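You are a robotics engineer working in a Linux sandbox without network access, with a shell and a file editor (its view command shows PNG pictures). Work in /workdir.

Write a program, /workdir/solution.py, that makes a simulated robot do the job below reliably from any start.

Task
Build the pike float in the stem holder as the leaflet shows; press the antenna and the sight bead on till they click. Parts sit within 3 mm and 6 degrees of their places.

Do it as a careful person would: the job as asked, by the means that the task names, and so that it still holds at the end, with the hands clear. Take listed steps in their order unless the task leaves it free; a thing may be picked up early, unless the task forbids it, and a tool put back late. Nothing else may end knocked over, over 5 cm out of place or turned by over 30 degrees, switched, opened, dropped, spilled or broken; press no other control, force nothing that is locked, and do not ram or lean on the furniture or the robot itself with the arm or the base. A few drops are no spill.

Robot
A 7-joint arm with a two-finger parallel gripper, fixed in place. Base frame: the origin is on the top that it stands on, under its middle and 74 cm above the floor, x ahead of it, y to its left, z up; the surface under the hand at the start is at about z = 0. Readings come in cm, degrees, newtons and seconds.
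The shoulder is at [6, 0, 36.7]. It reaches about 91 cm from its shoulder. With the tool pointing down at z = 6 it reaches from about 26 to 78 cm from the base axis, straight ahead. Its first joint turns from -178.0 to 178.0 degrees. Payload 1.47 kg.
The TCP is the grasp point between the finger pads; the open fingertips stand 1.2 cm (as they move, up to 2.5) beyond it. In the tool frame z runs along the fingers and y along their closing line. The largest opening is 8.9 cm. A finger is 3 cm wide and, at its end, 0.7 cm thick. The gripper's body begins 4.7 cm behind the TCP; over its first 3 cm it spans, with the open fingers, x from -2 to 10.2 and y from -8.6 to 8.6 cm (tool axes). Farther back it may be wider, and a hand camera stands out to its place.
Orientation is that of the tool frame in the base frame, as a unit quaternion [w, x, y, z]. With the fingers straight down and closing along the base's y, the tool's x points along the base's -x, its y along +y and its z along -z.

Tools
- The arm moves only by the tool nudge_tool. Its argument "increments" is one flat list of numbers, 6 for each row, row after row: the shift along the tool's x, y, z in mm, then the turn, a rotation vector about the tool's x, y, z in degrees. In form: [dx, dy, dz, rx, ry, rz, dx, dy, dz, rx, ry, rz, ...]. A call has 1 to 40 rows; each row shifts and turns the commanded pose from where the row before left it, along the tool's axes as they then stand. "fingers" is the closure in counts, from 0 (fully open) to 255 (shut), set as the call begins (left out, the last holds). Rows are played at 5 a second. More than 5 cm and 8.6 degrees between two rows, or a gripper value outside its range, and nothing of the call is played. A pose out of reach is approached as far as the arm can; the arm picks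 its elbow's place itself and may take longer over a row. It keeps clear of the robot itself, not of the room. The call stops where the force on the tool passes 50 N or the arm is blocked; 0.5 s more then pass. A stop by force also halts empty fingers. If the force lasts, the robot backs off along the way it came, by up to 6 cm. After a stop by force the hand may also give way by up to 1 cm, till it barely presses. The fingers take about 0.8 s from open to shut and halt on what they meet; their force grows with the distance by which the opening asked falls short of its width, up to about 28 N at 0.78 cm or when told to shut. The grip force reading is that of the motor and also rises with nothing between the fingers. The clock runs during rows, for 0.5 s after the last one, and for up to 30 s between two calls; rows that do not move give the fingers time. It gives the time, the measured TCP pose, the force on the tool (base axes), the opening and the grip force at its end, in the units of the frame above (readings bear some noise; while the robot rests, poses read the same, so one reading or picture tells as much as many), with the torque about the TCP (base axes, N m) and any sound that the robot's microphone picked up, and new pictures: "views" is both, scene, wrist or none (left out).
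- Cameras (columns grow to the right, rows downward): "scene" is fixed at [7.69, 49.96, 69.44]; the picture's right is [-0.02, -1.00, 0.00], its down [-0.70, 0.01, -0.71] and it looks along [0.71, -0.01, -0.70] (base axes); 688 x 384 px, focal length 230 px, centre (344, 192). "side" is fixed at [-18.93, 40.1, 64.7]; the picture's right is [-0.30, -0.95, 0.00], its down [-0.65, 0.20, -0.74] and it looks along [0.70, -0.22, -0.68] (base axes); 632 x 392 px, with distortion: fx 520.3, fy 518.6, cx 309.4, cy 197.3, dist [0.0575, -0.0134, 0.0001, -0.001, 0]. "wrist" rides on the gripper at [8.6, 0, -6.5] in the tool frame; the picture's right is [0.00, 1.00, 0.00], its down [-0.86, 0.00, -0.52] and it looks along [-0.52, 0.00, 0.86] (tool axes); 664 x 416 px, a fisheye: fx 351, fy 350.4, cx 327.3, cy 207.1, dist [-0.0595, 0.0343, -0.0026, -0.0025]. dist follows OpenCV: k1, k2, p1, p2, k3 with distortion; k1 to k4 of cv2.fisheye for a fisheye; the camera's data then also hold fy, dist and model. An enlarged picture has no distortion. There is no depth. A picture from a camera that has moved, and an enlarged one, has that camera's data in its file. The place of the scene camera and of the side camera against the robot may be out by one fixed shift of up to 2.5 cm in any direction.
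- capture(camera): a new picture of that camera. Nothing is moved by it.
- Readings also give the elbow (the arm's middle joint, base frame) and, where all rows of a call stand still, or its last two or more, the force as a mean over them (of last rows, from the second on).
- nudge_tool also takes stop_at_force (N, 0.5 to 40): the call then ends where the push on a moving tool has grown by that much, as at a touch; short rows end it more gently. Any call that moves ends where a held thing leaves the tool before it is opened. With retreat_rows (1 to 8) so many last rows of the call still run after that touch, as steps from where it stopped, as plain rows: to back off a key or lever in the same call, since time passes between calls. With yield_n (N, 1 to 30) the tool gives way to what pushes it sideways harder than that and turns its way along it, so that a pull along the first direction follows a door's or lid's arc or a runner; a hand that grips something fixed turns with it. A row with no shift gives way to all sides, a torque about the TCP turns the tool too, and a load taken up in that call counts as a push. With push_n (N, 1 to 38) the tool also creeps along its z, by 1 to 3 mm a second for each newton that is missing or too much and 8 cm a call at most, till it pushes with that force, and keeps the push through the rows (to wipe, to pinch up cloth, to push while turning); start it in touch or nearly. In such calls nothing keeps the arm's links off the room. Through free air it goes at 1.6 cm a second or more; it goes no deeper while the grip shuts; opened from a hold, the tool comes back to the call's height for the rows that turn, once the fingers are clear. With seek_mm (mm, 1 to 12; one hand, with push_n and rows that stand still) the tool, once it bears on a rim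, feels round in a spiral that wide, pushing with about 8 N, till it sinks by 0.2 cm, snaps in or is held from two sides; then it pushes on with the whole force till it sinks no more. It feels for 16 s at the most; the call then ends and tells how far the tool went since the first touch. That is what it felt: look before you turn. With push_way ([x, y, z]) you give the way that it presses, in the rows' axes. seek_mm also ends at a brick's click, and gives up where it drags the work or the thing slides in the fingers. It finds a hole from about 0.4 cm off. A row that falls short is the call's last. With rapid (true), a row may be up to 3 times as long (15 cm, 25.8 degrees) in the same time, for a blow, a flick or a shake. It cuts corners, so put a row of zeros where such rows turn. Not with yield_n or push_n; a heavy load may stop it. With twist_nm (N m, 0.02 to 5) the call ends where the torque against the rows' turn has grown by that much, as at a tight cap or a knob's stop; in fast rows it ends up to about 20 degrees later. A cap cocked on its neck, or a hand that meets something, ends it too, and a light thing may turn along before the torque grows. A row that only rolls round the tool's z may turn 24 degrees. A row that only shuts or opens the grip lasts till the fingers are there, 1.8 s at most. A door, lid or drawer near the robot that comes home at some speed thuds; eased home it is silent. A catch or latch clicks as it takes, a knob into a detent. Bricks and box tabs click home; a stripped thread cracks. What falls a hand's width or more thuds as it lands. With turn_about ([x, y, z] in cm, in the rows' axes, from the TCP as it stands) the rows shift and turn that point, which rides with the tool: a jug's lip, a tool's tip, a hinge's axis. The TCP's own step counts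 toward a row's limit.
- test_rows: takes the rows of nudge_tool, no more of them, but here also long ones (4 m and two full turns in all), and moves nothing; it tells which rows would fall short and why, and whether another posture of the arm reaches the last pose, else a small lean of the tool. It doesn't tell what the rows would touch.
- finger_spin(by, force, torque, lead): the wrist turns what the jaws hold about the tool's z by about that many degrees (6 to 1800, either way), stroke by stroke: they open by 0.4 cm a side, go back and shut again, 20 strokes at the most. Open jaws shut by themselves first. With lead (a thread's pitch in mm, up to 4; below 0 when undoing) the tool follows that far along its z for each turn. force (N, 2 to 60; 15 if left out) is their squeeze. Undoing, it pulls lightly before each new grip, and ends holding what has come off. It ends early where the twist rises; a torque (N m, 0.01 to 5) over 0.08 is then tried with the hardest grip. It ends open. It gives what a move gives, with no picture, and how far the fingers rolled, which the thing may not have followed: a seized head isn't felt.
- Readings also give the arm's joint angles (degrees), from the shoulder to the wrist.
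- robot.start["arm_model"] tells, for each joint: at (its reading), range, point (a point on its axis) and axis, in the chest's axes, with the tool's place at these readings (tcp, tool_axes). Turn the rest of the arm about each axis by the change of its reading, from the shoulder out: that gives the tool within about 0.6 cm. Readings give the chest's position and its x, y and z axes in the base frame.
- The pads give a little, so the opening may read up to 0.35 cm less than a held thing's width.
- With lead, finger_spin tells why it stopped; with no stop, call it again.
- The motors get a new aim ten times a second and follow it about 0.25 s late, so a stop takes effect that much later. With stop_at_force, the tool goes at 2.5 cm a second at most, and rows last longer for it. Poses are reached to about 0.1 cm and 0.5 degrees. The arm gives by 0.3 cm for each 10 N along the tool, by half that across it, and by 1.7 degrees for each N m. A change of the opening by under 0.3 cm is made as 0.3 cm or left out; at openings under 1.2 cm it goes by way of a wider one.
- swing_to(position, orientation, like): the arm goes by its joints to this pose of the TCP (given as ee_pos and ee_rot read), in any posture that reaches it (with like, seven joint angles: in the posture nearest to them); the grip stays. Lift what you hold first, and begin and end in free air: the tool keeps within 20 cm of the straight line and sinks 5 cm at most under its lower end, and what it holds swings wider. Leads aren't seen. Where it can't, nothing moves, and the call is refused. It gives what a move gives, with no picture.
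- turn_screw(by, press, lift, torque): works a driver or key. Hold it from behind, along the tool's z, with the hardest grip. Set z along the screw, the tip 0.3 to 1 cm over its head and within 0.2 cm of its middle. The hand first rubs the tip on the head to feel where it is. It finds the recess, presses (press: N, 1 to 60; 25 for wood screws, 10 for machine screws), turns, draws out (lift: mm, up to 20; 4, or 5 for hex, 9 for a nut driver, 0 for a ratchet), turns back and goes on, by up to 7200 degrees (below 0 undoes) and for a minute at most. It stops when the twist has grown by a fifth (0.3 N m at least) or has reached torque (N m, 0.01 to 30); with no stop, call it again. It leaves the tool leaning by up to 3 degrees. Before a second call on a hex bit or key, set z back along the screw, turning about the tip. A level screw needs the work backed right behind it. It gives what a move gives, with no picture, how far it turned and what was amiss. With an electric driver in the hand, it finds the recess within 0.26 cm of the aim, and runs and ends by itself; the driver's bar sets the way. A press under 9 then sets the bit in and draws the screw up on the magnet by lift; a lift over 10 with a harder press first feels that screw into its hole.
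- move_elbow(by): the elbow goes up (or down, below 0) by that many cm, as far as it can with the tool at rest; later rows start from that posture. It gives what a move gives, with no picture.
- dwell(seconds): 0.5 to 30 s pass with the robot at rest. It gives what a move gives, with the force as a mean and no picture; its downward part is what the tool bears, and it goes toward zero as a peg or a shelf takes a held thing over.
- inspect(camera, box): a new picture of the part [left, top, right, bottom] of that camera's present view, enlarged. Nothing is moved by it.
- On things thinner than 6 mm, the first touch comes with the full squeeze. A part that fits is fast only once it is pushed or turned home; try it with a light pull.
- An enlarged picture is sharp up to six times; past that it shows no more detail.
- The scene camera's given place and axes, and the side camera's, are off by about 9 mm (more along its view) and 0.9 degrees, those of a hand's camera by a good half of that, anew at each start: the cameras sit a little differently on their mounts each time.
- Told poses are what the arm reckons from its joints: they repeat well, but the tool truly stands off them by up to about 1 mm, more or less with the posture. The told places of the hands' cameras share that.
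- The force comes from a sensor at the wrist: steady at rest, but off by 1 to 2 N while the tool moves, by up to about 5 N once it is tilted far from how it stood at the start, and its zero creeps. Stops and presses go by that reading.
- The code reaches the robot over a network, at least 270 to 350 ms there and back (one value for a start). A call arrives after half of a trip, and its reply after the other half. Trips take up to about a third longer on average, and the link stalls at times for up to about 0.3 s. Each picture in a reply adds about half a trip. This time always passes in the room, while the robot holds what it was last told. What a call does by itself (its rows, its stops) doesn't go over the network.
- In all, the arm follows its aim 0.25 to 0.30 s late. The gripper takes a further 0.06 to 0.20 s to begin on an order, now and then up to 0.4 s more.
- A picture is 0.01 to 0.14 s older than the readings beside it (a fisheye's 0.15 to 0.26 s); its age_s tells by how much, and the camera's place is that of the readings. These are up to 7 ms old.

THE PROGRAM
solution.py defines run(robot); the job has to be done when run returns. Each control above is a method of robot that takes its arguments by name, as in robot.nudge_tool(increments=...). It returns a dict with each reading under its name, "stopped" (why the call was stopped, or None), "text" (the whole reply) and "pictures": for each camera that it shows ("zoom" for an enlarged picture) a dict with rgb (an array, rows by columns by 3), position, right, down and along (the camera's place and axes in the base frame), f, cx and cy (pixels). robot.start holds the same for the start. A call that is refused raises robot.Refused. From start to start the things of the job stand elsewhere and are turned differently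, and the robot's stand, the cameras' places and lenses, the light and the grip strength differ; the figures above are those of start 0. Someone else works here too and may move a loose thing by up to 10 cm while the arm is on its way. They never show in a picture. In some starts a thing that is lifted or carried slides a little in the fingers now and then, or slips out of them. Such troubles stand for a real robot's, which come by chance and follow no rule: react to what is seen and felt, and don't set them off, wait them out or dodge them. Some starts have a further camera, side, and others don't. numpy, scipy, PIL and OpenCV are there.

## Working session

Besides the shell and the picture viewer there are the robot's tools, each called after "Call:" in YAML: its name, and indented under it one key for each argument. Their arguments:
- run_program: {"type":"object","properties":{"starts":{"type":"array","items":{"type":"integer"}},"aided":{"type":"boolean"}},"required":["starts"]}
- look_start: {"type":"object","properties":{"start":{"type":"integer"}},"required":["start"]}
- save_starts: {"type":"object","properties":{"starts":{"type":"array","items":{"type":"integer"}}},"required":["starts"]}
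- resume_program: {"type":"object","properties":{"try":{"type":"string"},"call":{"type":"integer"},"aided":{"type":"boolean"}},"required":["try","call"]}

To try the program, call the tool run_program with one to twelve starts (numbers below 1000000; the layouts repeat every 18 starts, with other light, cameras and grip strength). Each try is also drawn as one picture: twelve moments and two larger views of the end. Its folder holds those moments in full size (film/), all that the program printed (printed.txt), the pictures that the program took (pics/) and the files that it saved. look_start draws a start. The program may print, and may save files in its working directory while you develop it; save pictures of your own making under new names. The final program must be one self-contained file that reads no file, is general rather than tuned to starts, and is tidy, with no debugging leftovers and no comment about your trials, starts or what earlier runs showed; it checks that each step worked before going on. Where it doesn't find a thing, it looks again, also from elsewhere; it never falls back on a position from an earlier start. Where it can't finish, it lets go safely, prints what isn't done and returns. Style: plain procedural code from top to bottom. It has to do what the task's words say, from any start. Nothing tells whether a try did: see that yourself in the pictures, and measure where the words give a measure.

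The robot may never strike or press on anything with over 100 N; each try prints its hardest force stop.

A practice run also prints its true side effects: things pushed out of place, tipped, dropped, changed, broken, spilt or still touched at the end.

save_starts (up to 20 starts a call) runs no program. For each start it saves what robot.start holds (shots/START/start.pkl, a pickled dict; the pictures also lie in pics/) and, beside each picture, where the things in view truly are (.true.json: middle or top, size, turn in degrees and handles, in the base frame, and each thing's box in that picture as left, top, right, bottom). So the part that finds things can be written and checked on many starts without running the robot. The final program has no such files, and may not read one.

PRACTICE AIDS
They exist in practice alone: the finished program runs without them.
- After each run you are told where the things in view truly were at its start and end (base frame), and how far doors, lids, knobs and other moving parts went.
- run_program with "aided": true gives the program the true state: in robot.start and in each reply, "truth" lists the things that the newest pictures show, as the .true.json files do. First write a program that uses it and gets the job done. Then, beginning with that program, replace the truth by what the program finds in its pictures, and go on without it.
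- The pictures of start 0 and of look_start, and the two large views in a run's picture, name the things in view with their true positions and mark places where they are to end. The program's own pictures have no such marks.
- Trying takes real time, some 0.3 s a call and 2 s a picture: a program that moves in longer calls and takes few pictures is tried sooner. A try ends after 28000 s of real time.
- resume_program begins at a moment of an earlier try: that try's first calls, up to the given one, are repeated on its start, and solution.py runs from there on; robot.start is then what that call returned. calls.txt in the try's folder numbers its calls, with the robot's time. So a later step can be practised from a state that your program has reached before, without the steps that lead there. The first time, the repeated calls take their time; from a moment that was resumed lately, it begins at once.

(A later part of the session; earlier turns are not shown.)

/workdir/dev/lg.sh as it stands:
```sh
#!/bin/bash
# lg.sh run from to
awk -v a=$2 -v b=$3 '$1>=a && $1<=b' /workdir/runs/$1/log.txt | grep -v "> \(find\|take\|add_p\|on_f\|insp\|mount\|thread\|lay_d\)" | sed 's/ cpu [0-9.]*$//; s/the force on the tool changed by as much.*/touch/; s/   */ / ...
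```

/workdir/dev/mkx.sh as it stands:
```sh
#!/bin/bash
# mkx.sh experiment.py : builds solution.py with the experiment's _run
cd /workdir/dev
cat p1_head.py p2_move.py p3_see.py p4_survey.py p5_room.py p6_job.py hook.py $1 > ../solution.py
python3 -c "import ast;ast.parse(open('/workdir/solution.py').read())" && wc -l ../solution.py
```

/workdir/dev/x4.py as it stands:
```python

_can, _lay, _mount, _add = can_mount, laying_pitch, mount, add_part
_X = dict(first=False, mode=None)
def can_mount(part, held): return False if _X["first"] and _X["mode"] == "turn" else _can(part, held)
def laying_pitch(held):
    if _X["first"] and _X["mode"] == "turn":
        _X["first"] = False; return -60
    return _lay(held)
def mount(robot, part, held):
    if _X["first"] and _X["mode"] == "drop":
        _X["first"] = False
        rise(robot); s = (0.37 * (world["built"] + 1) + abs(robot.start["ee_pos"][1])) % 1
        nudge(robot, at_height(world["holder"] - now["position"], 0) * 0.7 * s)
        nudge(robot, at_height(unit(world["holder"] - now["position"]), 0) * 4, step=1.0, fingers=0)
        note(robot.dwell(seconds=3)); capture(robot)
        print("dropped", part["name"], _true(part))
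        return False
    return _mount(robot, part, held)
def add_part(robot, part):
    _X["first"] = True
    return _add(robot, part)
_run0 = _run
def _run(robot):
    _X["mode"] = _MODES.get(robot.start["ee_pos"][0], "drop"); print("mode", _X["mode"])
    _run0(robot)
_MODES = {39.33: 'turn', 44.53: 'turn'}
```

```bash
cd /workdir; diff <(cat dev/p1_head.py dev/p2_move.py dev/p3_see.py dev/p4_survey.py dev/p5_room.py dev/p6_job.py dev/hook.py) solution.py && echo same; dev/lg.sh 023_start0 122 139 190 | grep -v "spots"; echo; dev/lg.sh 023_start5 258 272 190; echo; dev/lg.sh 023_start15 236 248 190
```

```text
same
 122 261.2 - swing [50.16, 36.44, 29.03] F [0.0, 0.3, 0.3] op 8.84 
 125 264.6 - swing [60.18, 36.37, 28.94] F [0.0, 0.2, 0.0] op 8.84 
 127 264.6 < match large brass ring ([55.18 45.24 0.51], [0. 0. 1.], 0.95) TRUE [55.2, 45.3, 0.5] tilt 0
 127 264.6 < find ([55.18 45.24 0.51], [0. 0. 1.]) TRUE [55.2, 45.3, 0.5] tilt 0
 127 264.6 < plan_grasp large brass ring (1.24, [55.19 45.33 2.97], R(yaw 89 pitch 12.0), 3.50, ([0.6 0. 2.4], [-0.21 -0. -0.98]), False) TRUE [55.2, 45.3, 0.5] tilt 0
 128 268.0 - nudge [60.15, 36.38, 28.96] F [-0.3, 0.3, -0.1] op 3.52 
 129 269.7 - swing [55.17, 43.83, 29.0] F [-0.4, -1.0, -0.5] op 3.52 
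 130 278.4 - nudge [55.17, 43.96, 9.9] F [0.0, -0.5, -0.3] op 3.52 
 131 278.4 < match large brass ring ([55.18 45.23 0.51], [0. 0. 1.], 0.94) TRUE [55.2, 45.3, 0.5] tilt 0
 132 282.5 - nudge [55.19, 45.12, 3.86] F [-0.3, -0.3, -0.1] op 3.52 
 133 284.8 - nudge [55.18, 45.28, 3.01] F [-0.2, -0.6, 0.0] op 3.52 
 134 286.4 - nudge [55.18, 45.27, 3.0] F [0.0, -0.4, -0.1] op 0.0 
 135 286.4 < match large brass ring ([55.49 45.3 0.51], [0. 0. 1.], 0.00) TRUE [46.2, 45.3, 0.5] tilt 0
 136 288.5 - nudge [55.17, 45.27, 3.0] F [-0.1, -0.5, -0.1] op 1.2 
 137 290.6 - nudge [55.21, 44.64, 5.96] F [-0.4, -0.1, 0.2] op 1.2 
 138 292.6 - nudge [55.01, 44.59, 28.95] F [-0.6, -0.7, -0.8] op 1.2 
 139 294.5 - nudge [55.05, 44.61, 28.98] F [-0.5, -0.6, -0.1] op 8.84 
 139 294.5 < take None TRUE [46.2, 45.3, 0.5] tilt 0
 139 294.5 > survey_again large brass ring 1

 258 573.3 - nudge [28.35, -66.32, 28.99] F [0.2, -0.6, -0.1] op 6.01 
 259 576.2 - swing [37.49, -62.47, 29.01] F [0.4, -0.9, 0.0] op 6.01 
 260 584.9 - nudge [37.5, -62.62, 9.5] F [0.1, -0.3, 0.2] op 6.01 
 261 584.9 < match black band ([ 38.13 -63.7 0.44], [ 0. -0. 1.], 0.94) TRUE [38.1, -63.8, 0.5] tilt 0
 262 588.9 - nudge [38.04, -63.62, 3.89] F [-0.1, -0.5, 0.6] op 6.01 
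 263 589.9 - nudge [38.04, -63.51, 3.73] F [0.0, -0.6, 0.2] op 6.01 
 264 591.0 - nudge [38.09, -63.64, 3.83] F [0.3, -0.9, 0.3] op 6.01 
 265 593.2 - nudge [38.17, -63.76, 2.77] F [0.6, -0.9, 0.3] op 6.01 
 266 595.2 - nudge [38.18, -63.77, 2.81] F [0.6, -0.8, 0.3] op 4.43 
 267 595.2 < match black band ([ 38.19 -63.65 0.44], [ 0. -0. 1.], 0.88) TRUE [38.2, -63.7, 0.5] tilt 0
 268 598.3 - nudge [38.15, -63.76, 6.82] F [0.6, -1.0, -0.1] op 4.43 
 268 598.3 < take ([-0.59 -0. 2.3 ], [ 0.21 -0. -0.98]) TRUE [38.1, -63.7, 4.5] tilt 0
 268 598.3 inhand err [ 0.04 0.01 -0.05] tilt 0 est 0
 268 598.3 < plan_mount black band R(yaw -246 pitch -12.1) TRUE [38.1, -63.7, 4.5] tilt 0
 269 600.8 - nudge [38.12, -63.74, 28.84] F [0.6, -0.8, -0.4] op 4.43 
 270 602.7 - swing [28.23, -54.4, 31.51] F [-0.2, -1.0, 0.0] op 0.8 STOP the held thing left the tool; the commanded pose is now the measured one ['heard: thud']
 271 604.8 - nudge [30.55, -56.52, 30.84] F [0.4, -1.0, 0.0] op 0.0 
 271 604.8 < mount False TRUE [28.1, -55.4, 0.5] tilt 0
 272 606.2 - nudge [30.54, -56.51, 30.82] F [0.4, -0.8, 0.2] op 1.2 

 236 494.1 - nudge [57.16, 21.81, 3.5] F [0.0, 0.3, 0.4] op 6.01 
 237 495.3 - nudge [57.12, 21.9, 3.64] F [-0.1, 0.3, 0.3] op 6.01 
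 238 496.4 - nudge [57.18, 21.78, 3.5] F [0.0, 0.2, 0.3] op 6.01 
 239 497.5 - nudge [57.28, 21.88, 3.63] F [0.0, 0.1, 0.2] op 6.01 
 240 498.7 - nudge [57.09, 21.89, 3.53] F [0.1, 0.2, 0.4] op 6.01 
 241 501.0 - nudge [57.2, 21.86, 2.55] F [0.0, 0.2, 0.3] op 6.01 
 242 503.3 - nudge [57.21, 21.85, 2.57] F [0.0, 0.5, 0.4] op 4.55 
 243 503.3 < match black band ([57.2 21.84 0.52], [ 0. -0. 1.], 0.77) TRUE [57.1, 21.8, 0.5] tilt 0
 244 506.6 - nudge [57.16, 21.82, 6.49] F [0.1, 0.3, 0.0] op 4.55 
 244 506.6 < take ([-0.01 0. 2.05], [ 0. 0. -1.]) TRUE [57.1, 21.7, 4.4] tilt 0
 244 506.6 inhand err [-0.1 0.08 0.04] tilt 0 est 0
 244 506.6 < plan_mount black band R(yaw -139 pitch -0.0) TRUE [57.1, 21.7, 4.4] tilt 0
 245 509.2 - nudge [57.13, 21.79, 29.02] F [0.1, 0.0, 0.0] op 4.52 
 246 511.0 - swing [42.76, 22.81, 30.08] F [-0.4, 0.2, 0.2] op 1.33 STOP the held thing left the tool; the commanded pose is now the measured one ['heard: thud']
 247 513.1 - nudge [46.02, 22.53, 29.9] F [0.0, 0.2, 0.1] op 0.0 
 247 513.1 < mount False TRUE [43.1, 23.2, 0.5] tilt 0
 248 514.4 - nudge [45.99, 22.54, 29.89] F [0.0, 0.2, 0.2] op 1.2 
```

View /workdir/runs/023_start15/film.png

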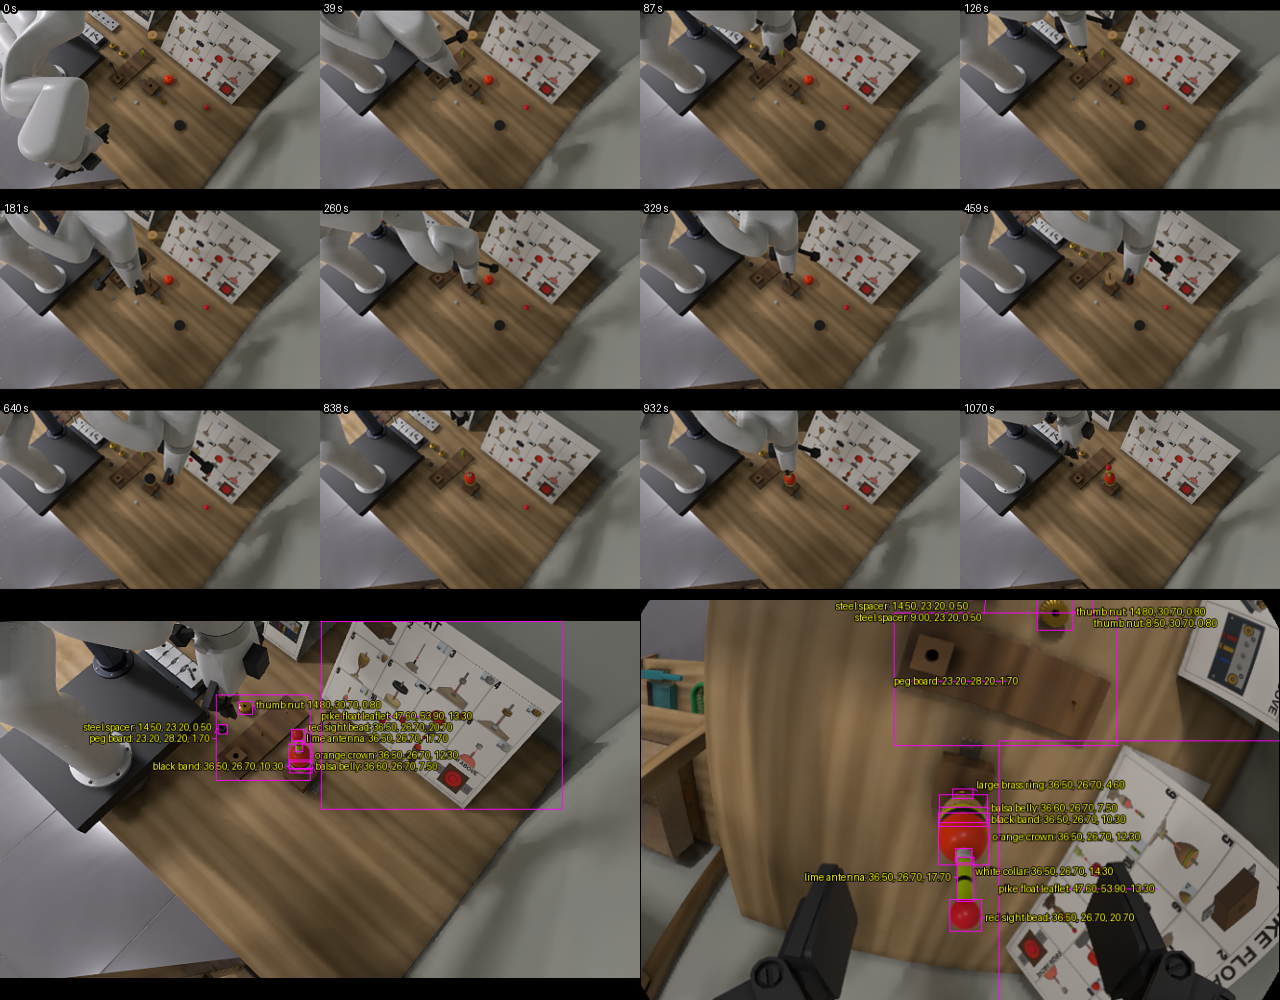

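```bash
cd /workdir/dev; ./mkx.sh x4.py
```

```text
1337 ../solution.py
```

Call:
run_program:
  starts: [0,5,6,16]
  aided: true

```text
start 0: the program ran to its end; ended at 2051 s after 943 calls; force stops 0; side effects: none; picture: runs/024_start0/film.png
truly, at the start (base frame, cm): float stem middle [24.7, 26.3, 8.6], turned -13.0 degrees; small steel ring middle [49.0, 38.9, 0.5], turned 101.0 degrees; large brass ring middle [55.2, 45.3, 0.5], turned 129.0 degrees; balsa belly middle [26.8, 15.5, 2.4], turned 158.0 degrees; black band middle [49.5, 25.9, 0.5], turned -154.0 degrees; orange crown middle [38.4, 10.9, 1.5], turned 111.0 degrees; white collar middle [35.6, 20.1, 0.5], turned 165.0 degrees; lime antenna middle [28.3, 41.9, 3.8], turned -13.0 degrees; red sight bead middle [40.9, 18.5, 1.0], turned 40.0 degrees; peg board middle [26.6, 34.3, 1.7], turned -13.0 degrees; steel spacer middle [14.5, 23.2, 0.5], turned 0.0 degrees; thumb nut middle [14.8, 30.7, 0.8], turned 0.0 degrees; steel spacer middle [9.0, 23.2, 0.5], turned 0.0 degrees; thumb nut middle [8.5, 30.7, 0.8], turned 0.0 degrees
truly, at the end (base frame, cm): float stem middle [36.5, 26.7, 8.2], turned -128.0 degrees; small steel ring middle [36.5, 26.7, 3.8], turned 166.0 degrees; large brass ring middle [36.5, 26.7, 4.7], turned 85.0 degrees; balsa belly middle [36.5, 26.7, 7.5], turned -17.0 degrees; black band middle [36.5, 26.7, 10.4], turned 134.0 degrees; orange crown middle [37.4, 27.1, 16.5], turned -21.0 degrees; white collar middle [35.6, 20.1, 0.5], turned 165.0 degrees; lime antenna middle [28.3, 41.8, 3.8], turned -13.0 degrees; red sight bead middle [40.9, 18.5, 1.0], turned 40.0 degrees; peg board middle [26.6, 34.3, 1.7], turned -13.0 degrees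; pike float leaflet middle [36.5, 58.1, 13.3], turned 0.0 degrees; thumb nut middle [14.8, 30.7, 0.8], turned -1.0 degrees; steel spacer middle [14.5, 23.2, 0.5], turned 0.0 degrees
mode turn
224 find failed large brass ring
230 on_float failed large brass ring
418 take failed black band
596 find failed orange crown
602 on_float failed orange crown
625 find failed orange crown
632 on_float failed orange crown
662 find failed orange crown
668 on_float failed orange crown
695 find failed orange crown
702 on_float failed orange crown
773 on_float failed orange crown
797 find failed orange crown
803 on_float failed orange crown
819 find failed orange crown
825 on_float failed orange crown
841 find failed orange crown
847 on_float failed orange crown
863 find failed orange crown
869 on_float failed orange crown
885 find failed orange crown
891 on_float failed orange crown
907 find failed orange crown
913 on_float failed orange crown
937 find failed orange crown
943 on_float failed orange crown
Not put on: orange crown, white collar, lime antenna, red sight bead
built 5 calls 943 clock 2050.2 cpu 226

start 5: the program ran to its end; ended at 1418 s after 536 calls; force stops 1, the hardest at 50 N; side effects: none; picture: runs/024_start5/film.png
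truly, at the start (base frame, cm): float stem middle [26.4, -36.5, 8.6], turned -77.0 degrees; small steel ring middle [29.8, -72.5, 0.5], turned -105.0 degrees; large brass ring middle [18.1, -35.9, 0.5], turned -117.0 degrees; balsa belly middle [16.8, -47.8, 2.4], turned -53.0 degrees; black band middle [38.1, -63.8, 0.5], turned 150.0 degrees; orange crown middle [40.6, -45.3, 1.5], turned -97.0 degrees; white collar middle [18.2, -20.1, 0.5], turned -85.0 degrees; lime antenna middle [42.0, -32.9, 3.8], turned -77.0 degrees; red sight bead middle [23.9, -55.4, 1.0], turned -37.0 degrees; sinker mould leaflet middle [58.1, -4.0, 13.3], turned -90.0 degrees; mould top middle [38.7, -4.0, 0.8], turned -90.0 degrees; thumb nut middle [30.7, -18.5, 0.8], turned -90.0 degrees; thumb nut middle [30.7, -24.8, 0.8], turned -90.0 degrees; steel spacer middle [23.2, -19.0, 0.5], turned -90.0 degrees; steel spacer middle [23.2, -24.5, 0.5], turned -90.0 degrees; peg board middle [34.5, -34.6, 1.7], turned -77.0 degrees
truly, at the end (base frame, cm): float stem middle [26.7, -46.5, 8.2], turned -62.0 degrees; small steel ring middle [29.8, -72.5, 0.5], turned -105.0 degrees; large brass ring middle [18.1, -35.9, 0.5], turned -117.0 degrees; balsa belly middle [16.8, -47.8, 2.4], turned -53.0 degrees; black band middle [38.1, -63.8, 0.5], turned 150.0 degrees; orange crown middle [40.6, -45.3, 1.5], turned -97.0 degrees; white collar middle [18.2, -20.1, 0.5], turned -85.0 degrees; lime antenna middle [42.0, -32.9, 3.8], turned -77.0 degrees; red sight bead middle [23.9, -55.4, 1.0], turned -37.0 degrees; peg board middle [34.5, -34.6, 1.7], turned -77.0 degrees; pike float leaflet middle [58.1, -46.5, 13.3], turned -90.0 degrees
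mode turn
84 find failed stem
90 on_float failed stem
158 take failed stem
193 take failed stem
Not put on: small steel ring, large brass ring, balsa belly, black band, orange crown, white collar, lime antenna, red sight bead
built 1 calls 536 clock 1416.5 cpu 453

start 6: the program ran to its end; ended at 1817 s after 901 calls; force stops 0; side effects: none; picture: runs/024_start6/film.png
truly, at the start (base frame, cm): float stem middle [35.7, 20.6, 8.6], turned 0.0 degrees; small steel ring middle [60.1, 36.9, 0.5], turned -176.0 degrees; large brass ring middle [52.9, 37.5, 0.5], turned -179.0 degrees; balsa belly middle [52.3, 30.5, 2.4], turned -25.0 degrees; black band middle [76.8, 25.1, 0.5], turned 56.0 degrees; orange crown middle [57.4, 13.9, 1.5], turned -61.0 degrees; white collar middle [58.1, 21.1, 0.5], turned 138.0 degrees; lime antenna middle [35.8, 36.6, 3.8], turned 0.0 degrees; red sight bead middle [42.1, 7.6, 1.0], turned 113.0 degrees; blue-lidded stock jar middle [65.7, -40.0, 37.1], turned 180.0 degrees; blue jar lid middle [65.7, -40.0, 44.7], turned 180.0 degrees
truly, at the end (base frame, cm): float stem middle [46.4, 21.7, 8.2], turned -34.0 degrees; small steel ring middle [68.2, 41.7, 0.7], turned -151.0 degrees; large brass ring middle [52.9, 37.5, 0.5], turned -179.0 degrees; balsa belly middle [52.3, 30.5, 2.4], turned -25.0 degrees; black band middle [76.8, 25.1, 0.5], turned 56.0 degrees; orange crown middle [57.4, 13.9, 1.5], turned -61.0 degrees; white collar middle [58.1, 21.1, 0.5], turned 138.0 degrees; lime antenna middle [35.8, 36.6, 3.8], turned 0.0 degrees; red sight bead middle [42.1, 7.6, 1.0], turned 113.0 degrees; peg board middle [35.7, 28.9, 1.7], turned 0.0 degrees; pike float leaflet middle [48.9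, 52.4, 13.3], turned 1.0 degrees; thumb nut middle [24.8, 25.7, 0.8], turned 0.0 degrees; steel spacer middle [24.5, 18.2, 0.5], turned 0.0 degrees
mode drop
dropped stem TRUE [30.7, 25.7, 2.0] tilt 104
113 find failed stem
119 on_float failed stem
175 find failed stem
181 on_float failed stem
dropped small steel ring TRUE [68.2, 41.7, 0.7] tilt 90
365 find failed small steel ring
371 on_float failed small steel ring
413 find failed small steel ring
419 on_float failed small steel ring
461 find failed small steel ring
467 on_float failed small steel ring
503 find failed small steel ring
509 on_float failed small steel ring
543 find failed small steel ring
549 on_float failed small steel ring
584 find failed small steel ring
591 on_float failed small steel ring
632 find failed small steel ring
639 on_float failed small steel ring
675 find failed small steel ring
681 on_float failed small steel ring
731 find failed small steel ring
737 on_float failed small steel ring
779 find failed small steel ring
785 on_float failed small steel ring
821 find failed small steel ring
827 on_float failed small steel ring
861 find failed small steel ring
867 on_float failed small steel ring
895 find failed small steel ring
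901 on_float failed small steel ring
Not put on: small steel ring, large brass ring, balsa belly, black band, orange crown, white collar, lime antenna, red sight bead
built 1 calls 901 clock 1815.7 cpu 487

start 16: the program ran to its end; ended at 1952 s after 896 calls; force stops 0; side effects: none; picture: runs/024_start16/film.png
truly, at the start (base frame, cm): float stem middle [38.0, 15.8, 8.6], turned -1.0 degrees; small steel ring middle [61.8, 26.2, 0.5], turned 116.0 degrees; large brass ring middle [46.9, 27.0, 0.5], turned -126.0 degrees; balsa belly middle [53.0, 11.2, 2.4], turned -16.0 degrees; black band middle [69.3, 27.9, 0.5], turned 89.0 degrees; orange crown middle [52.8, 31.0, 1.5], turned 8.0 degrees; white collar middle [34.1, 40.0, 0.5], turned 20.0 degrees; lime antenna middle [38.3, 31.8, 3.8], turned -1.0 degrees; red sight bead middle [69.7, 9.5, 1.0], turned -96.0 degrees; stock red and navy float middle [69.8, -38.3, 30.2], turned 31.0 degrees; stock red and navy float middle [69.9, -40.3, 31.2], turned -68.0 degrees; blue-lidded stock jar middle [70.7, -40.0, 37.1], turned 180.0 degrees; stock red and navy float middle [70.8, -40.0, 30.2], turned -154.0 degrees
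truly, at the end (base frame, cm): float stem middle [51.5, 21.7, 8.2], turned -60.0 degrees; small steel ring middle [51.5, 21.7, 3.7], turned 86.0 degrees; large brass ring middle [51.5, 21.7, 4.6], turned -158.0 degrees; balsa belly middle [51.5, 21.7, 7.5], turned -149.0 degrees; black band middle [51.5, 21.7, 10.3], turned -107.0 degrees; orange crown middle [51.5, 21.7, 12.3], turned 106.0 degrees; white collar middle [51.5, 21.7, 14.3], turned 79.0 degrees; lime antenna middle [51.5, 21.7, 17.7], turned -13.0 degrees; red sight bead middle [51.5, 21.7, 20.7], turned -99.0 degrees; peg board middle [38.2, 24.0, 1.7], turned -1.0 degrees; pike float leaflet middle [52.3, 52.9, 13.3], turned 1.0 degrees; steel spacer middle [29.5, 18.2, 0.5], turned 0.0 degrees; thumb nut middle [29.8, 25.7, 0.8], turned 0.0 degrees
mode drop
dropped stem TRUE [44.3, 18.6, 7.6] tilt 1
dropped small steel ring TRUE [60.7, 25.5, 0.5] tilt 0
dropped large brass ring TRUE [45.5, 32.5, 0.5] tilt 0
dropped balsa belly TRUE [50.5, -3.1, 1.8] tilt 73
dropped black band TRUE [65.1, 30.7, 0.5] tilt 180
dropped orange crown TRUE [49.4, 31.6, 2.6] tilt 75
dropped white collar TRUE [18.6, 33.5, 0.5] tilt 0
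dropped lime antenna TRUE [41.4, 29.6, 3.8] tilt 0
dropped red sight bead TRUE [61.8, 14.8, 1.0] tilt 0
built 9 calls 896 clock 1950.2 cpu 203
```

```bash
cd /workdir; grep -n "50 N\|blocked\|passe" runs/024_start5/log.txt | cut -c1-260 | head -3; dev/lg.sh 024_start5 55 300 180 | grep -v " - " | grep -v "spots\|< match [bol][a-z]* [bcar]\|< match [rw]\|map_bench\|survey_again" | head -50
```

```text
245: 188  481.5     - nudge [18.96, -61.73, 2.92] F [0.6, -0.6, 1.1] op 0.0 STOP stopped in row 1: the force on the tool passed its limit at 50 N (the readings are from af ['stops so far: 1, the hardest at 50 N']
247: 190  483.6     - nudge [19.01, -61.77, 3.03] F [0.9, -1.0, 2.5] op 1.2  ['stops so far: 1, the hardest at 50 N']
248: 191  485.6     - nudge [18.95, -61.76, 5.88] F [0.4, -0.6, 0.0] op 1.2  ['stops so far: 1, the hardest at 50 N']
 56 120.5 < match stem ([ 26.38 -36.33 8.59], [ 0. -0. 1.], 0.47) TRUE [26.4, -36.5, 8.6] tilt 0
 57 123.5 < take ([ 2. -0. 4.31], [-0.56 -0. -0.83]) TRUE [26.4, -36.4, 12.5] tilt 0
 57 123.5 inhand err [ 0.09 -0.02 -0.06] tilt 0 est 0
 65 147.6 < lay_down None TRUE [2.9, -52.4, 0.5] tilt 92
 72 157.0 < match stem ([ 25.2 -37.84 0.38], [-0.24 0.97 -0.02], 0.06) TRUE [2.9, -52.4, 0.5] tilt 92
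 72 157.0 < match stem ([ 30.18 -36.56 2.43], [-0.87 -0.42 0.26], 0.06) TRUE [2.9, -52.4, 0.5] tilt 92
 78 172.9 < match stem ([ 23.23 -20.58 1.35], [-0.08 1. -0.01], 0.12) TRUE [2.9, -52.4, 0.5] tilt 92
 78 172.9 < match stem ([ 22.63 -18.28 1.47], [ 0.08 -0.99 0.1 ], 0.19) TRUE [2.9, -52.4, 0.5] tilt 92
 84 187.5 < match stem ([ 22.75 -25.75 0.29], [-0.07 -1. -0.05], 0.07) TRUE [2.9, -52.4, 0.5] tilt 92
 84 187.5 < match stem ([ 22.99 -24.73 0.62], [-0.09 -0.99 -0.07], 0.07) TRUE [2.9, -52.4, 0.5] tilt 92
 84 187.5 < find None TRUE [2.9, -52.4, 0.5] tilt 92
 90 208.9 < match stem ([ 26.66 -46.36 7.91], [-0. 0. 1.], 0.00) TRUE [2.9, -52.4, 0.5] tilt 92
 90 208.9 < on_float None TRUE [2.9, -52.4, 0.5] tilt 92
 106 234.2 < match stem ([ 2.64 -52.36 -0.02], [ 0.01 1. -0.01], 0.67) TRUE [2.9, -52.4, 0.5] tilt 92
 106 234.2 < match stem ([ 2.64 -52.36 -0.02], [ 0.01 1. -0.01], 0.67) TRUE [2.9, -52.4, 0.5] tilt 92
 106 234.2 < match small steel ring ([ 29.72 -72.39 0.17], [-0. 0. 1.], 0.83) TRUE [29.8, -72.5, 0.5] tilt 0
 112 273.5 < match stem ([ 2.88 -52.28 0.52], [ 0. 1. -0.04], 0.71) TRUE [2.9, -52.4, 0.5] tilt 92
 112 273.5 < match stem ([ 2.88 -52.28 0.52], [ 0. 1. -0.04], 0.71) TRUE [2.9, -52.4, 0.5] tilt 92
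 112 273.5 < find ([ 2.88 -52.28 0.52], [ 0. 1. -0.04]) TRUE [2.9, -52.4, 0.5] tilt 92
 112 273.5 < plan_grasp stem (20.76, [ 2.89 -48.69 2.66], R(yaw 90 pitch -0.0), 1.88, ([ 3.6 -0. 2.14], [-1. 0. 0.04]), False) TRUE [2.9, -52.4, 0.5] tilt 92
 116 295.7 < match stem ([ 2.92 -52.28 0.52], [ 0. 1. -0.04], 0.48) TRUE [2.9, -52.4, 0.5] tilt 92
 125 308.4 < match stem ([ 2.9 -52.31 0.52], [ 0. 1. -0.04], 0.49) TRUE [2.9, -52.4, 0.5] tilt 92
 126 311.4 < take ([ 3.54 -0. 2.19], [-1. 0. 0.04]) TRUE [2.9, -52.4, 4.5] tilt 92
 126 311.4 inhand err [ 0.08 -0.05 0.04] tilt 92 est 92
 135 338.0 < lay_down None TRUE [15.3, -61.3, 0.5] tilt 92
 141 345.6 < match stem ([ 15.29 -61.18 0.39], [ 1. 0.01 -0.03], 0.79) TRUE [15.3, -61.3, 0.5] tilt 92
 141 345.6 < match stem ([ 15.29 -61.18 0.39], [ 1. 0.01 -0.03], 0.79) TRUE [15.3, -61.3, 0.5] tilt 92
 141 345.6 < find ([ 15.29 -61.18 0.39], [ 1. 0.01 -0.03]) TRUE [15.3, -61.3, 0.5] tilt 92
 141 345.6 < plan_grasp stem (7.49, [ 18.89 -61.15 2.66], R(yaw -180 pitch -0.0), 1.88, ([-3.6 0. 2.27], [ 1. -0. 0.03]), False) TRUE [15.3, -61.3, 0.5] tilt 92
 145 365.2 < match stem ([ 15.3 -61.15 0.39], [ 1. 0.01 -0.03], 0.67) TRUE [15.3, -61.3, 0.5] tilt 92
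 154 377.9 < match stem ([ 15.43 -61.35 0.39], [ 1. 0.01 -0.03], 0.33) TRUE [15.4, -61.5, 0.4] tilt 92
 158 386.0 < take None TRUE [15.3, -62.0, 0.5] tilt 92
 174 413.8 < match stem ([ 15.25 -62.01 0.03], [ 1. 0.05 -0. ], 0.52) TRUE [15.3, -62.0, 0.5] tilt 92
 174 413.8 < match stem ([ 15.27 -62.16 0.17], [ 1. 0.08 -0.02], 0.46) TRUE [15.3, -62.0, 0.5] tilt 92
 174 413.8 < match small steel ring ([ 29.76 -72.42 0.3 ], [-0. 0. 1.], 0.62) TRUE [29.8, -72.5, 0.5] tilt 0
 180 453.1 < match stem ([ 15.32 -61.9 0.41], [ 1. 0.05 -0.03], 0.83) TRUE [15.3, -62.0, 0.5] tilt 92
 180 453.1 < match stem ([ 15.32 -61.9 0.41], [ 1. 0.05 -0.03], 0.83) TRUE [15.3, -62.0, 0.5] tilt 92
 180 453.1 < find ([ 15.32 -61.9 0.41], [ 1. 0.05 -0.03]) TRUE [15.3, -62.0, 0.5] tilt 92
 180 453.1 < plan_grasp stem (17.18, [ 18.92 -61.72 2.66], R(yaw -177 pitch -0.0), 1.88, ([-3.6 -0. 2.25], [1. 0. 0.03]), False) TRUE [15.3, -62.0, 0.5] tilt 92
 184 473.0 < match stem ([ 15.31 -61.88 0.41], [ 1. 0.05 -0.03], 0.74) TRUE [15.3, -62.0, 0.5] tilt 92
 189 481.5 < match stem ([ 15.24 -61.9 0.41], [ 1. 0.05 -0.03], 0.24) TRUE [15.4, -61.0, 0.5] tilt 92
 193 489.6 < take None TRUE [15.4, -60.3, 0.5] tilt 92
 209 517.4 < match stem ([ 15.26 -60.25 0.11], [ 1. -0.08 -0.02], 0.51) TRUE [15.4, -60.3, 0.5] tilt 92
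 209 517.4 < match stem ([ 15.26 -60.25 0.11], [ 1. -0.08 -0.02], 0.51) TRUE [15.4, -60.3, 0.5] tilt 92
 209 517.4 < match small steel ring ([ 29.61 -72.88 0.32], [0.23 0.88 0.42], 0.74) TRUE [29.8, -72.5, 0.5] tilt 0
 215 556.6 < match stem ([ 15.4 -60.24 0.39], [ 1. -0.08 -0.02], 0.82) TRUE [15.4, -60.3, 0.5] tilt 92
 215 556.6 < match stem ([ 15.4 -60.24 0.39], [ 1. -0.08 -0.02], 0.82) TRUE [15.4, -60.3, 0.5] tilt 92
 215 556.6 < find ([ 15.4 -60.24 0.39], [ 1. -0.08 -0.02]) TRUE [15.4, -60.3, 0.5] tilt 92
 215 556.6 < plan_grasp stem (17.01, [ 18.98 -60.51 2.66], R(yaw -184 pitch -0.0), 1.88, ([-3.6 0. 2.27], [ 1. -0. 0.02]), False) TRUE [15.4, -60.3, 0.5] tilt 92
 219 576.4 < match stem ([ 15.4 -60.23 0.39], [ 1. -0.08 -0.02], 0.70) TRUE [15.4, -60.3, 0.5] tilt 92
```

```bash
cd /workdir; dev/lg.sh 024_start5 145 156 200 | grep " - "; echo; dev/lg.sh 024_start5 184 190 200 | grep " - "; echo;  dev/lg.sh 024_start5 260 345 200 | grep -v "spots\|< match [bol][a-z]* [bcar]\|< match [rw]\|map_bench\|survey_again\| - " | head -24
```

```text
 146 369.0 - nudge [18.89, -61.18, 3.66] F [0.4, -0.9, 0.3] op 1.89 
 147 370.1 - nudge [18.92, -61.04, 3.64] F [0.5, -0.9, 0.1] op 1.89 
 148 371.1 - nudge [18.91, -61.19, 3.66] F [0.2, -0.6, 0.1] op 1.89 
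 149 372.1 - nudge [18.91, -61.17, 3.64] F [0.4, -0.7, 0.0] op 1.89 
 150 373.2 - nudge [18.91, -61.06, 3.64] F [0.2, -0.8, 0.1] op 1.89 
 151 374.2 - nudge [18.91, -61.07, 3.65] F [0.4, -1.1, 0.0] op 1.89 
 152 376.5 - nudge [18.88, -61.17, 2.74] F [0.3, -0.6, -0.1] op 1.89 
 153 377.9 - nudge [18.91, -61.25, 2.98] F [0.7, -0.6, 3.8] op 0.0 
 155 379.7 - nudge [18.93, -61.33, 2.97] F [1.0, -1.1, 3.3] op 1.2 
 156 381.9 - nudge [18.85, -61.15, 5.75] F [0.6, -1.2, -0.1] op 1.2 

 185 476.8 - nudge [18.92, -61.75, 3.62] F [0.3, -0.5, -0.1] op 1.89 
 186 477.8 - nudge [18.91, -61.74, 3.64] F [0.3, -0.7, 0.0] op 1.89 
 187 480.1 - nudge [18.93, -61.68, 2.68] F [0.1, -0.6, 0.2] op 1.89 
 188 481.5 - nudge [18.96, -61.73, 2.92] F [0.6, -0.6, 1.1] op 0.0 STOP stopped in row 1: the force on the tool passed its limit at 50 N (the readings are from af ['stops so far: 1, the hardest at 50 
 190 483.6 - nudge [19.01, -61.77, 3.03] F [0.9, -1.0, 2.5] op 1.2 ['stops so far: 1, the hardest at 50 N']

 274 689.8 < match small steel ring ([ 29.62 -72.1 0.38], [0. 0. 1.], 0.73) TRUE [29.8, -72.5, 0.5] tilt 0
 280 718.6 < match small steel ring ([ 29.74 -72.35 0.4 ], [ 0. -0. 1.], 0.95) TRUE [29.8, -72.5, 0.5] tilt 0
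 280 718.6 < match shape ([ 29.9 -72.74 0.13], [ 0. -0. 1.], 0.13) 
 280 718.6 < find ([ 29.74 -72.35 0.4 ], [ 0. -0. 1.]) TRUE [29.8, -72.5, 0.5] tilt 0
 280 718.6 < plan_grasp small steel ring None TRUE [29.8, -72.5, 0.5] tilt 0
 294 746.9 < match small steel ring ([ 29.73 -72.32 0.28], [0. 0. 1.], 0.71) TRUE [29.8, -72.5, 0.5] tilt 0
 300 775.1 < match small steel ring ([ 29.79 -72.36 0.38], [-0. 0. 1.], 0.95) TRUE [29.8, -72.5, 0.5] tilt 0
 300 775.1 < match shape ([ 30.1 -72.43 0.34], [-0. -0. 1.], 0.11) 
 300 775.1 < find ([ 29.79 -72.36 0.38], [-0. 0. 1.]) TRUE [29.8, -72.5, 0.5] tilt 0
 300 775.1 < plan_grasp small steel ring None TRUE [29.8, -72.5, 0.5] tilt 0
 316 806.2 < match small steel ring ([ 29.7 -72.55 0.01], [-0. 0. 1.], 0.71) TRUE [29.8, -72.5, 0.5] tilt 0
 322 835.6 < match small steel ring ([ 29.76 -72.36 0.37], [0. 0. 1.], 0.95) TRUE [29.8, -72.5, 0.5] tilt 0
 322 835.6 < match shape ([ 30.07 -72.45 0.3 ], [-0. -0. 1.], 0.11) 
 322 835.6 < find ([ 29.76 -72.36 0.37], [0. 0. 1.]) TRUE [29.8, -72.5, 0.5] tilt 0
 322 835.6 < plan_grasp small steel ring None TRUE [29.8, -72.5, 0.5] tilt 0
 338 866.4 < match small steel ring ([ 29.75 -72.37 0.12], [-0. 0. 1.], 0.71) TRUE [29.8, -72.5, 0.5] tilt 0
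 344 894.6 < match small steel ring ([ 29.74 -72.41 0.29], [0. 0. 1.], 0.96) TRUE [29.8, -72.5, 0.5] tilt 0
 344 894.6 < match shape ([ 29.76 -71.86 1.44], [-0. -0. 1.], 0.11) 
 344 894.6 < find ([ 29.74 -72.41 0.29], [0. 0. 1.]) TRUE [29.8, -72.5, 0.5] tilt 0
 344 894.6 < plan_grasp small steel ring None TRUE [29.8, -72.5, 0.5] tilt 0
```

```bash
cd /workdir; dev/lg.sh 024_start6 310 470 170 | grep -v " - " | grep "steel" | head -24; echo; dev/lg.sh 024_start0 540 800 170 | grep -v " - " | grep -v "spots [wlr]\|match [wlr]\|map_bench\|survey_again" | head -50
```

```text
 316 712.8 < match small steel ring ([60.25 36.89 0.41], [ 0. -0. 1.], 0.95) TRUE [60.2, 36.9, 0.5] tilt 0
 325 730.1 > survey_again small steel ring 1
 341 755.0 < match small steel ring ([50.62 22.19 0.08], [-0. 0. 1.], 0.61) TRUE [68.2, 41.7, 0.7] tilt 90
 341 755.0 spots small steel ring ([50.86 21.82], [42.36 21.82], [57.86 21.07], [68.36 41.82]) ([50.62 22.19 0.08], [-0. 0. 1.]) TRUE [68.2, 41.7, 0.7] tilt 90
 347 778.4 < match small steel ring ([50.96 22.32 0.03], [0. 0. 1.], 0.53) TRUE [68.2, 41.7, 0.7] tilt 90
 353 785.0 < match small steel ring ([40.97 21.52 0.6 ], [ 0.93 0.02 -0.38], 0.36) TRUE [68.2, 41.7, 0.7] tilt 90
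 359 796.9 < match small steel ring ([58.57 21.37 0.73], [ 0.82 0.49 -0.28], 0.63) TRUE [68.2, 41.7, 0.7] tilt 90
 365 812.1 < match small steel ring ([68.45 42.23 0.64], [ 0.21 0.97 -0.15], 0.53) TRUE [68.2, 41.7, 0.7] tilt 90
 371 823.1 < match small steel ring ([47.17 21.92 3.81], [ 0. -0.01 1. ], 0.20) TRUE [68.2, 41.7, 0.7] tilt 90
 371 823.1 > survey_again small steel ring 2
 387 853.1 < match small steel ring ([50.21 20.15 2.02], [ 0.02 1. -0.07], 0.75) TRUE [68.2, 41.7, 0.7] tilt 90
 387 853.1 spots small steel ring ([50.86 21.57], [24.36 18.07], [42.36 21.82], [57.86 21.07]) ([50.21 20.15 2.02], [ 0.02 1. -0.07]) TRUE [68.2, 41.7, 0.7] tilt 90
 393 874.8 < match small steel ring ([50.96 22.33 0.06], [0. 0. 1.], 0.51) TRUE [68.2, 41.7, 0.7] tilt 90
 400 883.2 < match small steel ring ([24.8 18.32 0.65], [-0. 0. 1.], 0.43) TRUE [68.2, 41.7, 0.7] tilt 90
 407 896.5 < match small steel ring ([41.89 22.18 -0. ], [-0. 0. 1.], 0.34) TRUE [68.2, 41.7, 0.7] tilt 90
 413 903.8 < match small steel ring ([58.12 21.05 0.52], [ 0. -0. 1.], 0.63) TRUE [68.2, 41.7, 0.7] tilt 90
 419 914.5 < match small steel ring ([47.16 21.93 3.8 ], [-0. -0.01 1. ], 0.21) TRUE [68.2, 41.7, 0.7] tilt 90
 419 914.5 > survey_again small steel ring 3
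 435 945.0 < match small steel ring ([50.15 20.26 1.86], [ 0.11 0.99 -0.13], 0.65) TRUE [68.2, 41.7, 0.7] tilt 90
 435 945.0 spots small steel ring ([50.86 21.57], [24.36 18.32], [42.11 21.82], [58.11 21.32]) ([50.15 20.26 1.86], [ 0.11 0.99 -0.13]) TRUE [68.2, 41.7, 0.7] tilt 90
 441 967.0 < match small steel ring ([50.96 22.35 0.1 ], [ 0. -0. 1.], 0.55) TRUE [68.2, 41.7, 0.7] tilt 90
 448 975.5 < match small steel ring ([24.78 18.35 0.63], [-0. -0. 1.], 0.44) TRUE [68.2, 41.7, 0.7] tilt 90
 455 988.9 < match small steel ring ([41.79 22.01 0.17], [-0. -0. 1.], 0.32) TRUE [68.2, 41.7, 0.7] tilt 90
 461 995.6 < match small steel ring ([58.12 21.05 0.5 ], [ 0. -0. 1.], 0.63) TRUE [68.2, 41.7, 0.7] tilt 90

 547 1269.9 < lay_down None TRUE [23.6, 30.9, 2.9] tilt 126
 554 1280.6 < match orange crown ([24.07 29.85 3.06], [ 0.68 0.69 -0.23], 0.24) TRUE [23.6, 30.9, 2.9] tilt 126
 554 1280.6 < match orange crown ([23.52 30.8 2.38], [ 0.12 -0.45 -0.89], 0.64) TRUE [23.6, 30.9, 2.9] tilt 126
 554 1280.6 < find ([23.52 30.8 2.38], [ 0.12 -0.45 -0.89]) TRUE [23.6, 30.9, 2.9] tilt 126
 554 1280.6 < plan_grasp orange crown (17.82, [23.59 30.51 4.07], R(yaw -256 pitch 34.0), 5.29, ([0.7 0. 1.57], [ 0.88 -0. 0.47]), False) TRUE [23.6, 30.9, 2.9] tilt 126
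 559 1297.6 < match orange crown ([23.39 31.48 2.38], [ 0.12 -0.45 -0.89], 0.65) TRUE [23.6, 30.9, 2.9] tilt 126
 568 1311.3 < match orange crown ([23.56 31.02 2.38], [ 0.12 -0.45 -0.89], 0.20) TRUE [23.6, 30.9, 2.9] tilt 126
 569 1314.4 < take ([ 0.75 -0. 1.56], [ 0.88 -0. 0.47]) TRUE [23.6, 30.9, 6.8] tilt 126
 569 1314.4 inhand err [ 0.21 -0.07 -0.76] tilt 126 est 152
 589 1372.6 < lay_down None TRUE [16.9, 28.3, 2.3] tilt 27
 596 1383.1 < match orange crown ([21.56 28.89 4.78], [-0.58 0.77 -0.26], 0.01) TRUE [16.9, 28.3, 2.3] tilt 27
 596 1383.1 < find None TRUE [16.9, 28.3, 2.3] tilt 27
 602 1391.5 < match orange crown ([36.54 26.61 12.25], [0.01 0. 1. ], 0.00) TRUE [16.9, 28.3, 2.3] tilt 27
 602 1391.5 < on_float None TRUE [16.9, 28.3, 2.3] tilt 27
 618 1420.6 < match orange crown ([17.34 28.55 1.55], [ 1. -0.05 -0.01], 0.65) TRUE [16.9, 28.3, 2.3] tilt 27
 618 1420.6 spots orange crown ([17.16 28.51]) ([17.34 28.55 1.55], [ 1. -0.05 -0.01]) TRUE [16.9, 28.3, 2.3] tilt 27
 625 1437.5 < match orange crown ([17.37 28.3 1.62], [ 0.95 -0.31 -0.07], 0.59) TRUE [16.9, 28.3, 2.3] tilt 27
 625 1437.5 < find None TRUE [16.9, 28.3, 2.3] tilt 27
 632 1453.8 < match orange crown ([36.54 26.64 12.21], [0. 0. 1.], 0.00) TRUE [16.9, 28.3, 2.3] tilt 27
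 632 1453.8 < on_float None TRUE [16.9, 28.3, 2.3] tilt 27
 656 1488.6 < match orange crown ([16.6 28.55 1.99], [0. 0. 1.], 0.82) TRUE [16.9, 28.3, 2.3] tilt 27
 656 1488.6 spots orange crown ([16.91 28.51]) ([16.6 28.55 1.99], [0. 0. 1.]) TRUE [16.9, 28.3, 2.3] tilt 27
 662 1504.2 < match orange crown ([17.45 28.46 1.59], [ 0.99 -0.03 -0.15], 0.67) TRUE [16.9, 28.3, 2.3] tilt 27
 662 1504.2 < find None TRUE [16.9, 28.3, 2.3] tilt 27
 668 1519.4 < match orange crown ([36.55 26.62 12.23], [0. 0. 1.], 0.00) TRUE [16.9, 28.3, 2.3] tilt 27
 668 1519.4 < on_float None TRUE [16.9, 28.3, 2.3] tilt 27
 688 1549.8 < match orange crown ([17.02 28.02 1.55], [ 0.5 -0.86 -0.05], 0.76) TRUE [16.9, 28.3, 2.3] tilt 27
 688 1549.8 spots orange crown ([17.16 28.26]) ([17.02 28.02 1.55], [ 0.5 -0.86 -0.05]) TRUE [16.9, 28.3, 2.3] tilt 27
 695 1567.0 < match orange crown ([17.36 28.33 1.57], [ 0.93 -0.34 -0.12], 0.66) TRUE [16.9, 28.3, 2.3] tilt 27
 695 1567.0 < find None TRUE [16.9, 28.3, 2.3] tilt 27
 702 1583.8 < match orange crown ([36.55 26.63 12.23], [-0.01 0. 1. ], 0.00) TRUE [16.9, 28.3, 2.3] tilt 27
 702 1583.8 < on_float None TRUE [16.9, 28.3, 2.3] tilt 27
 724 1617.4 < match orange crown ([16.62 28.63 1.87], [-0. -0. 1.], 0.81) TRUE [16.9, 28.3, 2.3] tilt 27
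 724 1617.4 spots orange crown ([16.91 28.51]) ([16.62 28.63 1.87], [-0. -0. 1.]) TRUE [16.9, 28.3, 2.3] tilt 27
 730 1632.9 < match orange crown ([17.47 28.49 1.59], [ 0.99 -0.03 -0.15], 0.68) TRUE [16.9, 28.3, 2.3] tilt 27
 730 1632.9 < match orange crown ([16.56 28.5 2.29], [-0.36 0.06 0.93], 0.73) TRUE [16.9, 28.3, 2.3] tilt 27
 730 1632.9 < find ([16.56 28.5 2.29], [-0.36 0.06 0.93]) TRUE [16.9, 28.3, 2.3] tilt 27
 730 1632.9 < plan_grasp orange crown (2.64, [17.18 28.4 2.84], R(yaw -189 pitch -12.0), 5.29, ([-0.73 -0. 0.41], [-0.16 -0. -0.99]), False) TRUE [16.9, 28.3, 2.3] tilt 2
 735 1648.3 < match orange crown ([16.52 28.53 2.29], [-0.36 0.06 0.93], 0.70) TRUE [16.9, 28.3, 2.3] tilt 27
 744 1661.6 < match orange crown ([16.42 28.45 2.29], [-0.36 0.06 0.93], 0.41) TRUE [17.0, 28.3, 2.3] tilt 26
 745 1664.9 < take ([-0.76 0. 0.37], [-0.16 -0. -0.99]) TRUE [16.9, 28.2, 6.2] tilt 26
 745 1664.9 inhand err [0.54 0.19 0.11] tilt 26 est 21
 745 1664.9 < plan_mount orange crown R(yaw -139 pitch 9.2) TRUE [16.9, 28.2, 6.2] tilt 26
 752 1679.5 < match shape ([36.51 26.65 15.36], [0. 0. 1.], 0.98) 
 753 1679.5 < match orange crown ([32.09 27.86 22.59], [ 0. -0. 1.], 0.39) TRUE [32.5, 28.1, 22.4] tilt 45
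 753 1679.5 < match orange crown ([31.7 27.7 22.21], [0.03 0.04 1. ], 0.41) TRUE [32.5, 28.1, 22.4] tilt 45
 753 1679.5 < inspect_held ([-0.99 0.01 0.79], [-0.11 -0.01 -0.99]) TRUE [32.5, 28.1, 22.4] tilt 45
 753 1679.5 inhand err [ 0.82 0.23 -0.33] tilt 45 est 3
 762 1695.6 < thread True TRUE [37.3, 27.1, 16.9] tilt 43
 767 1704.0 < mount True TRUE [37.4, 27.1, 16.5] tilt 43
```

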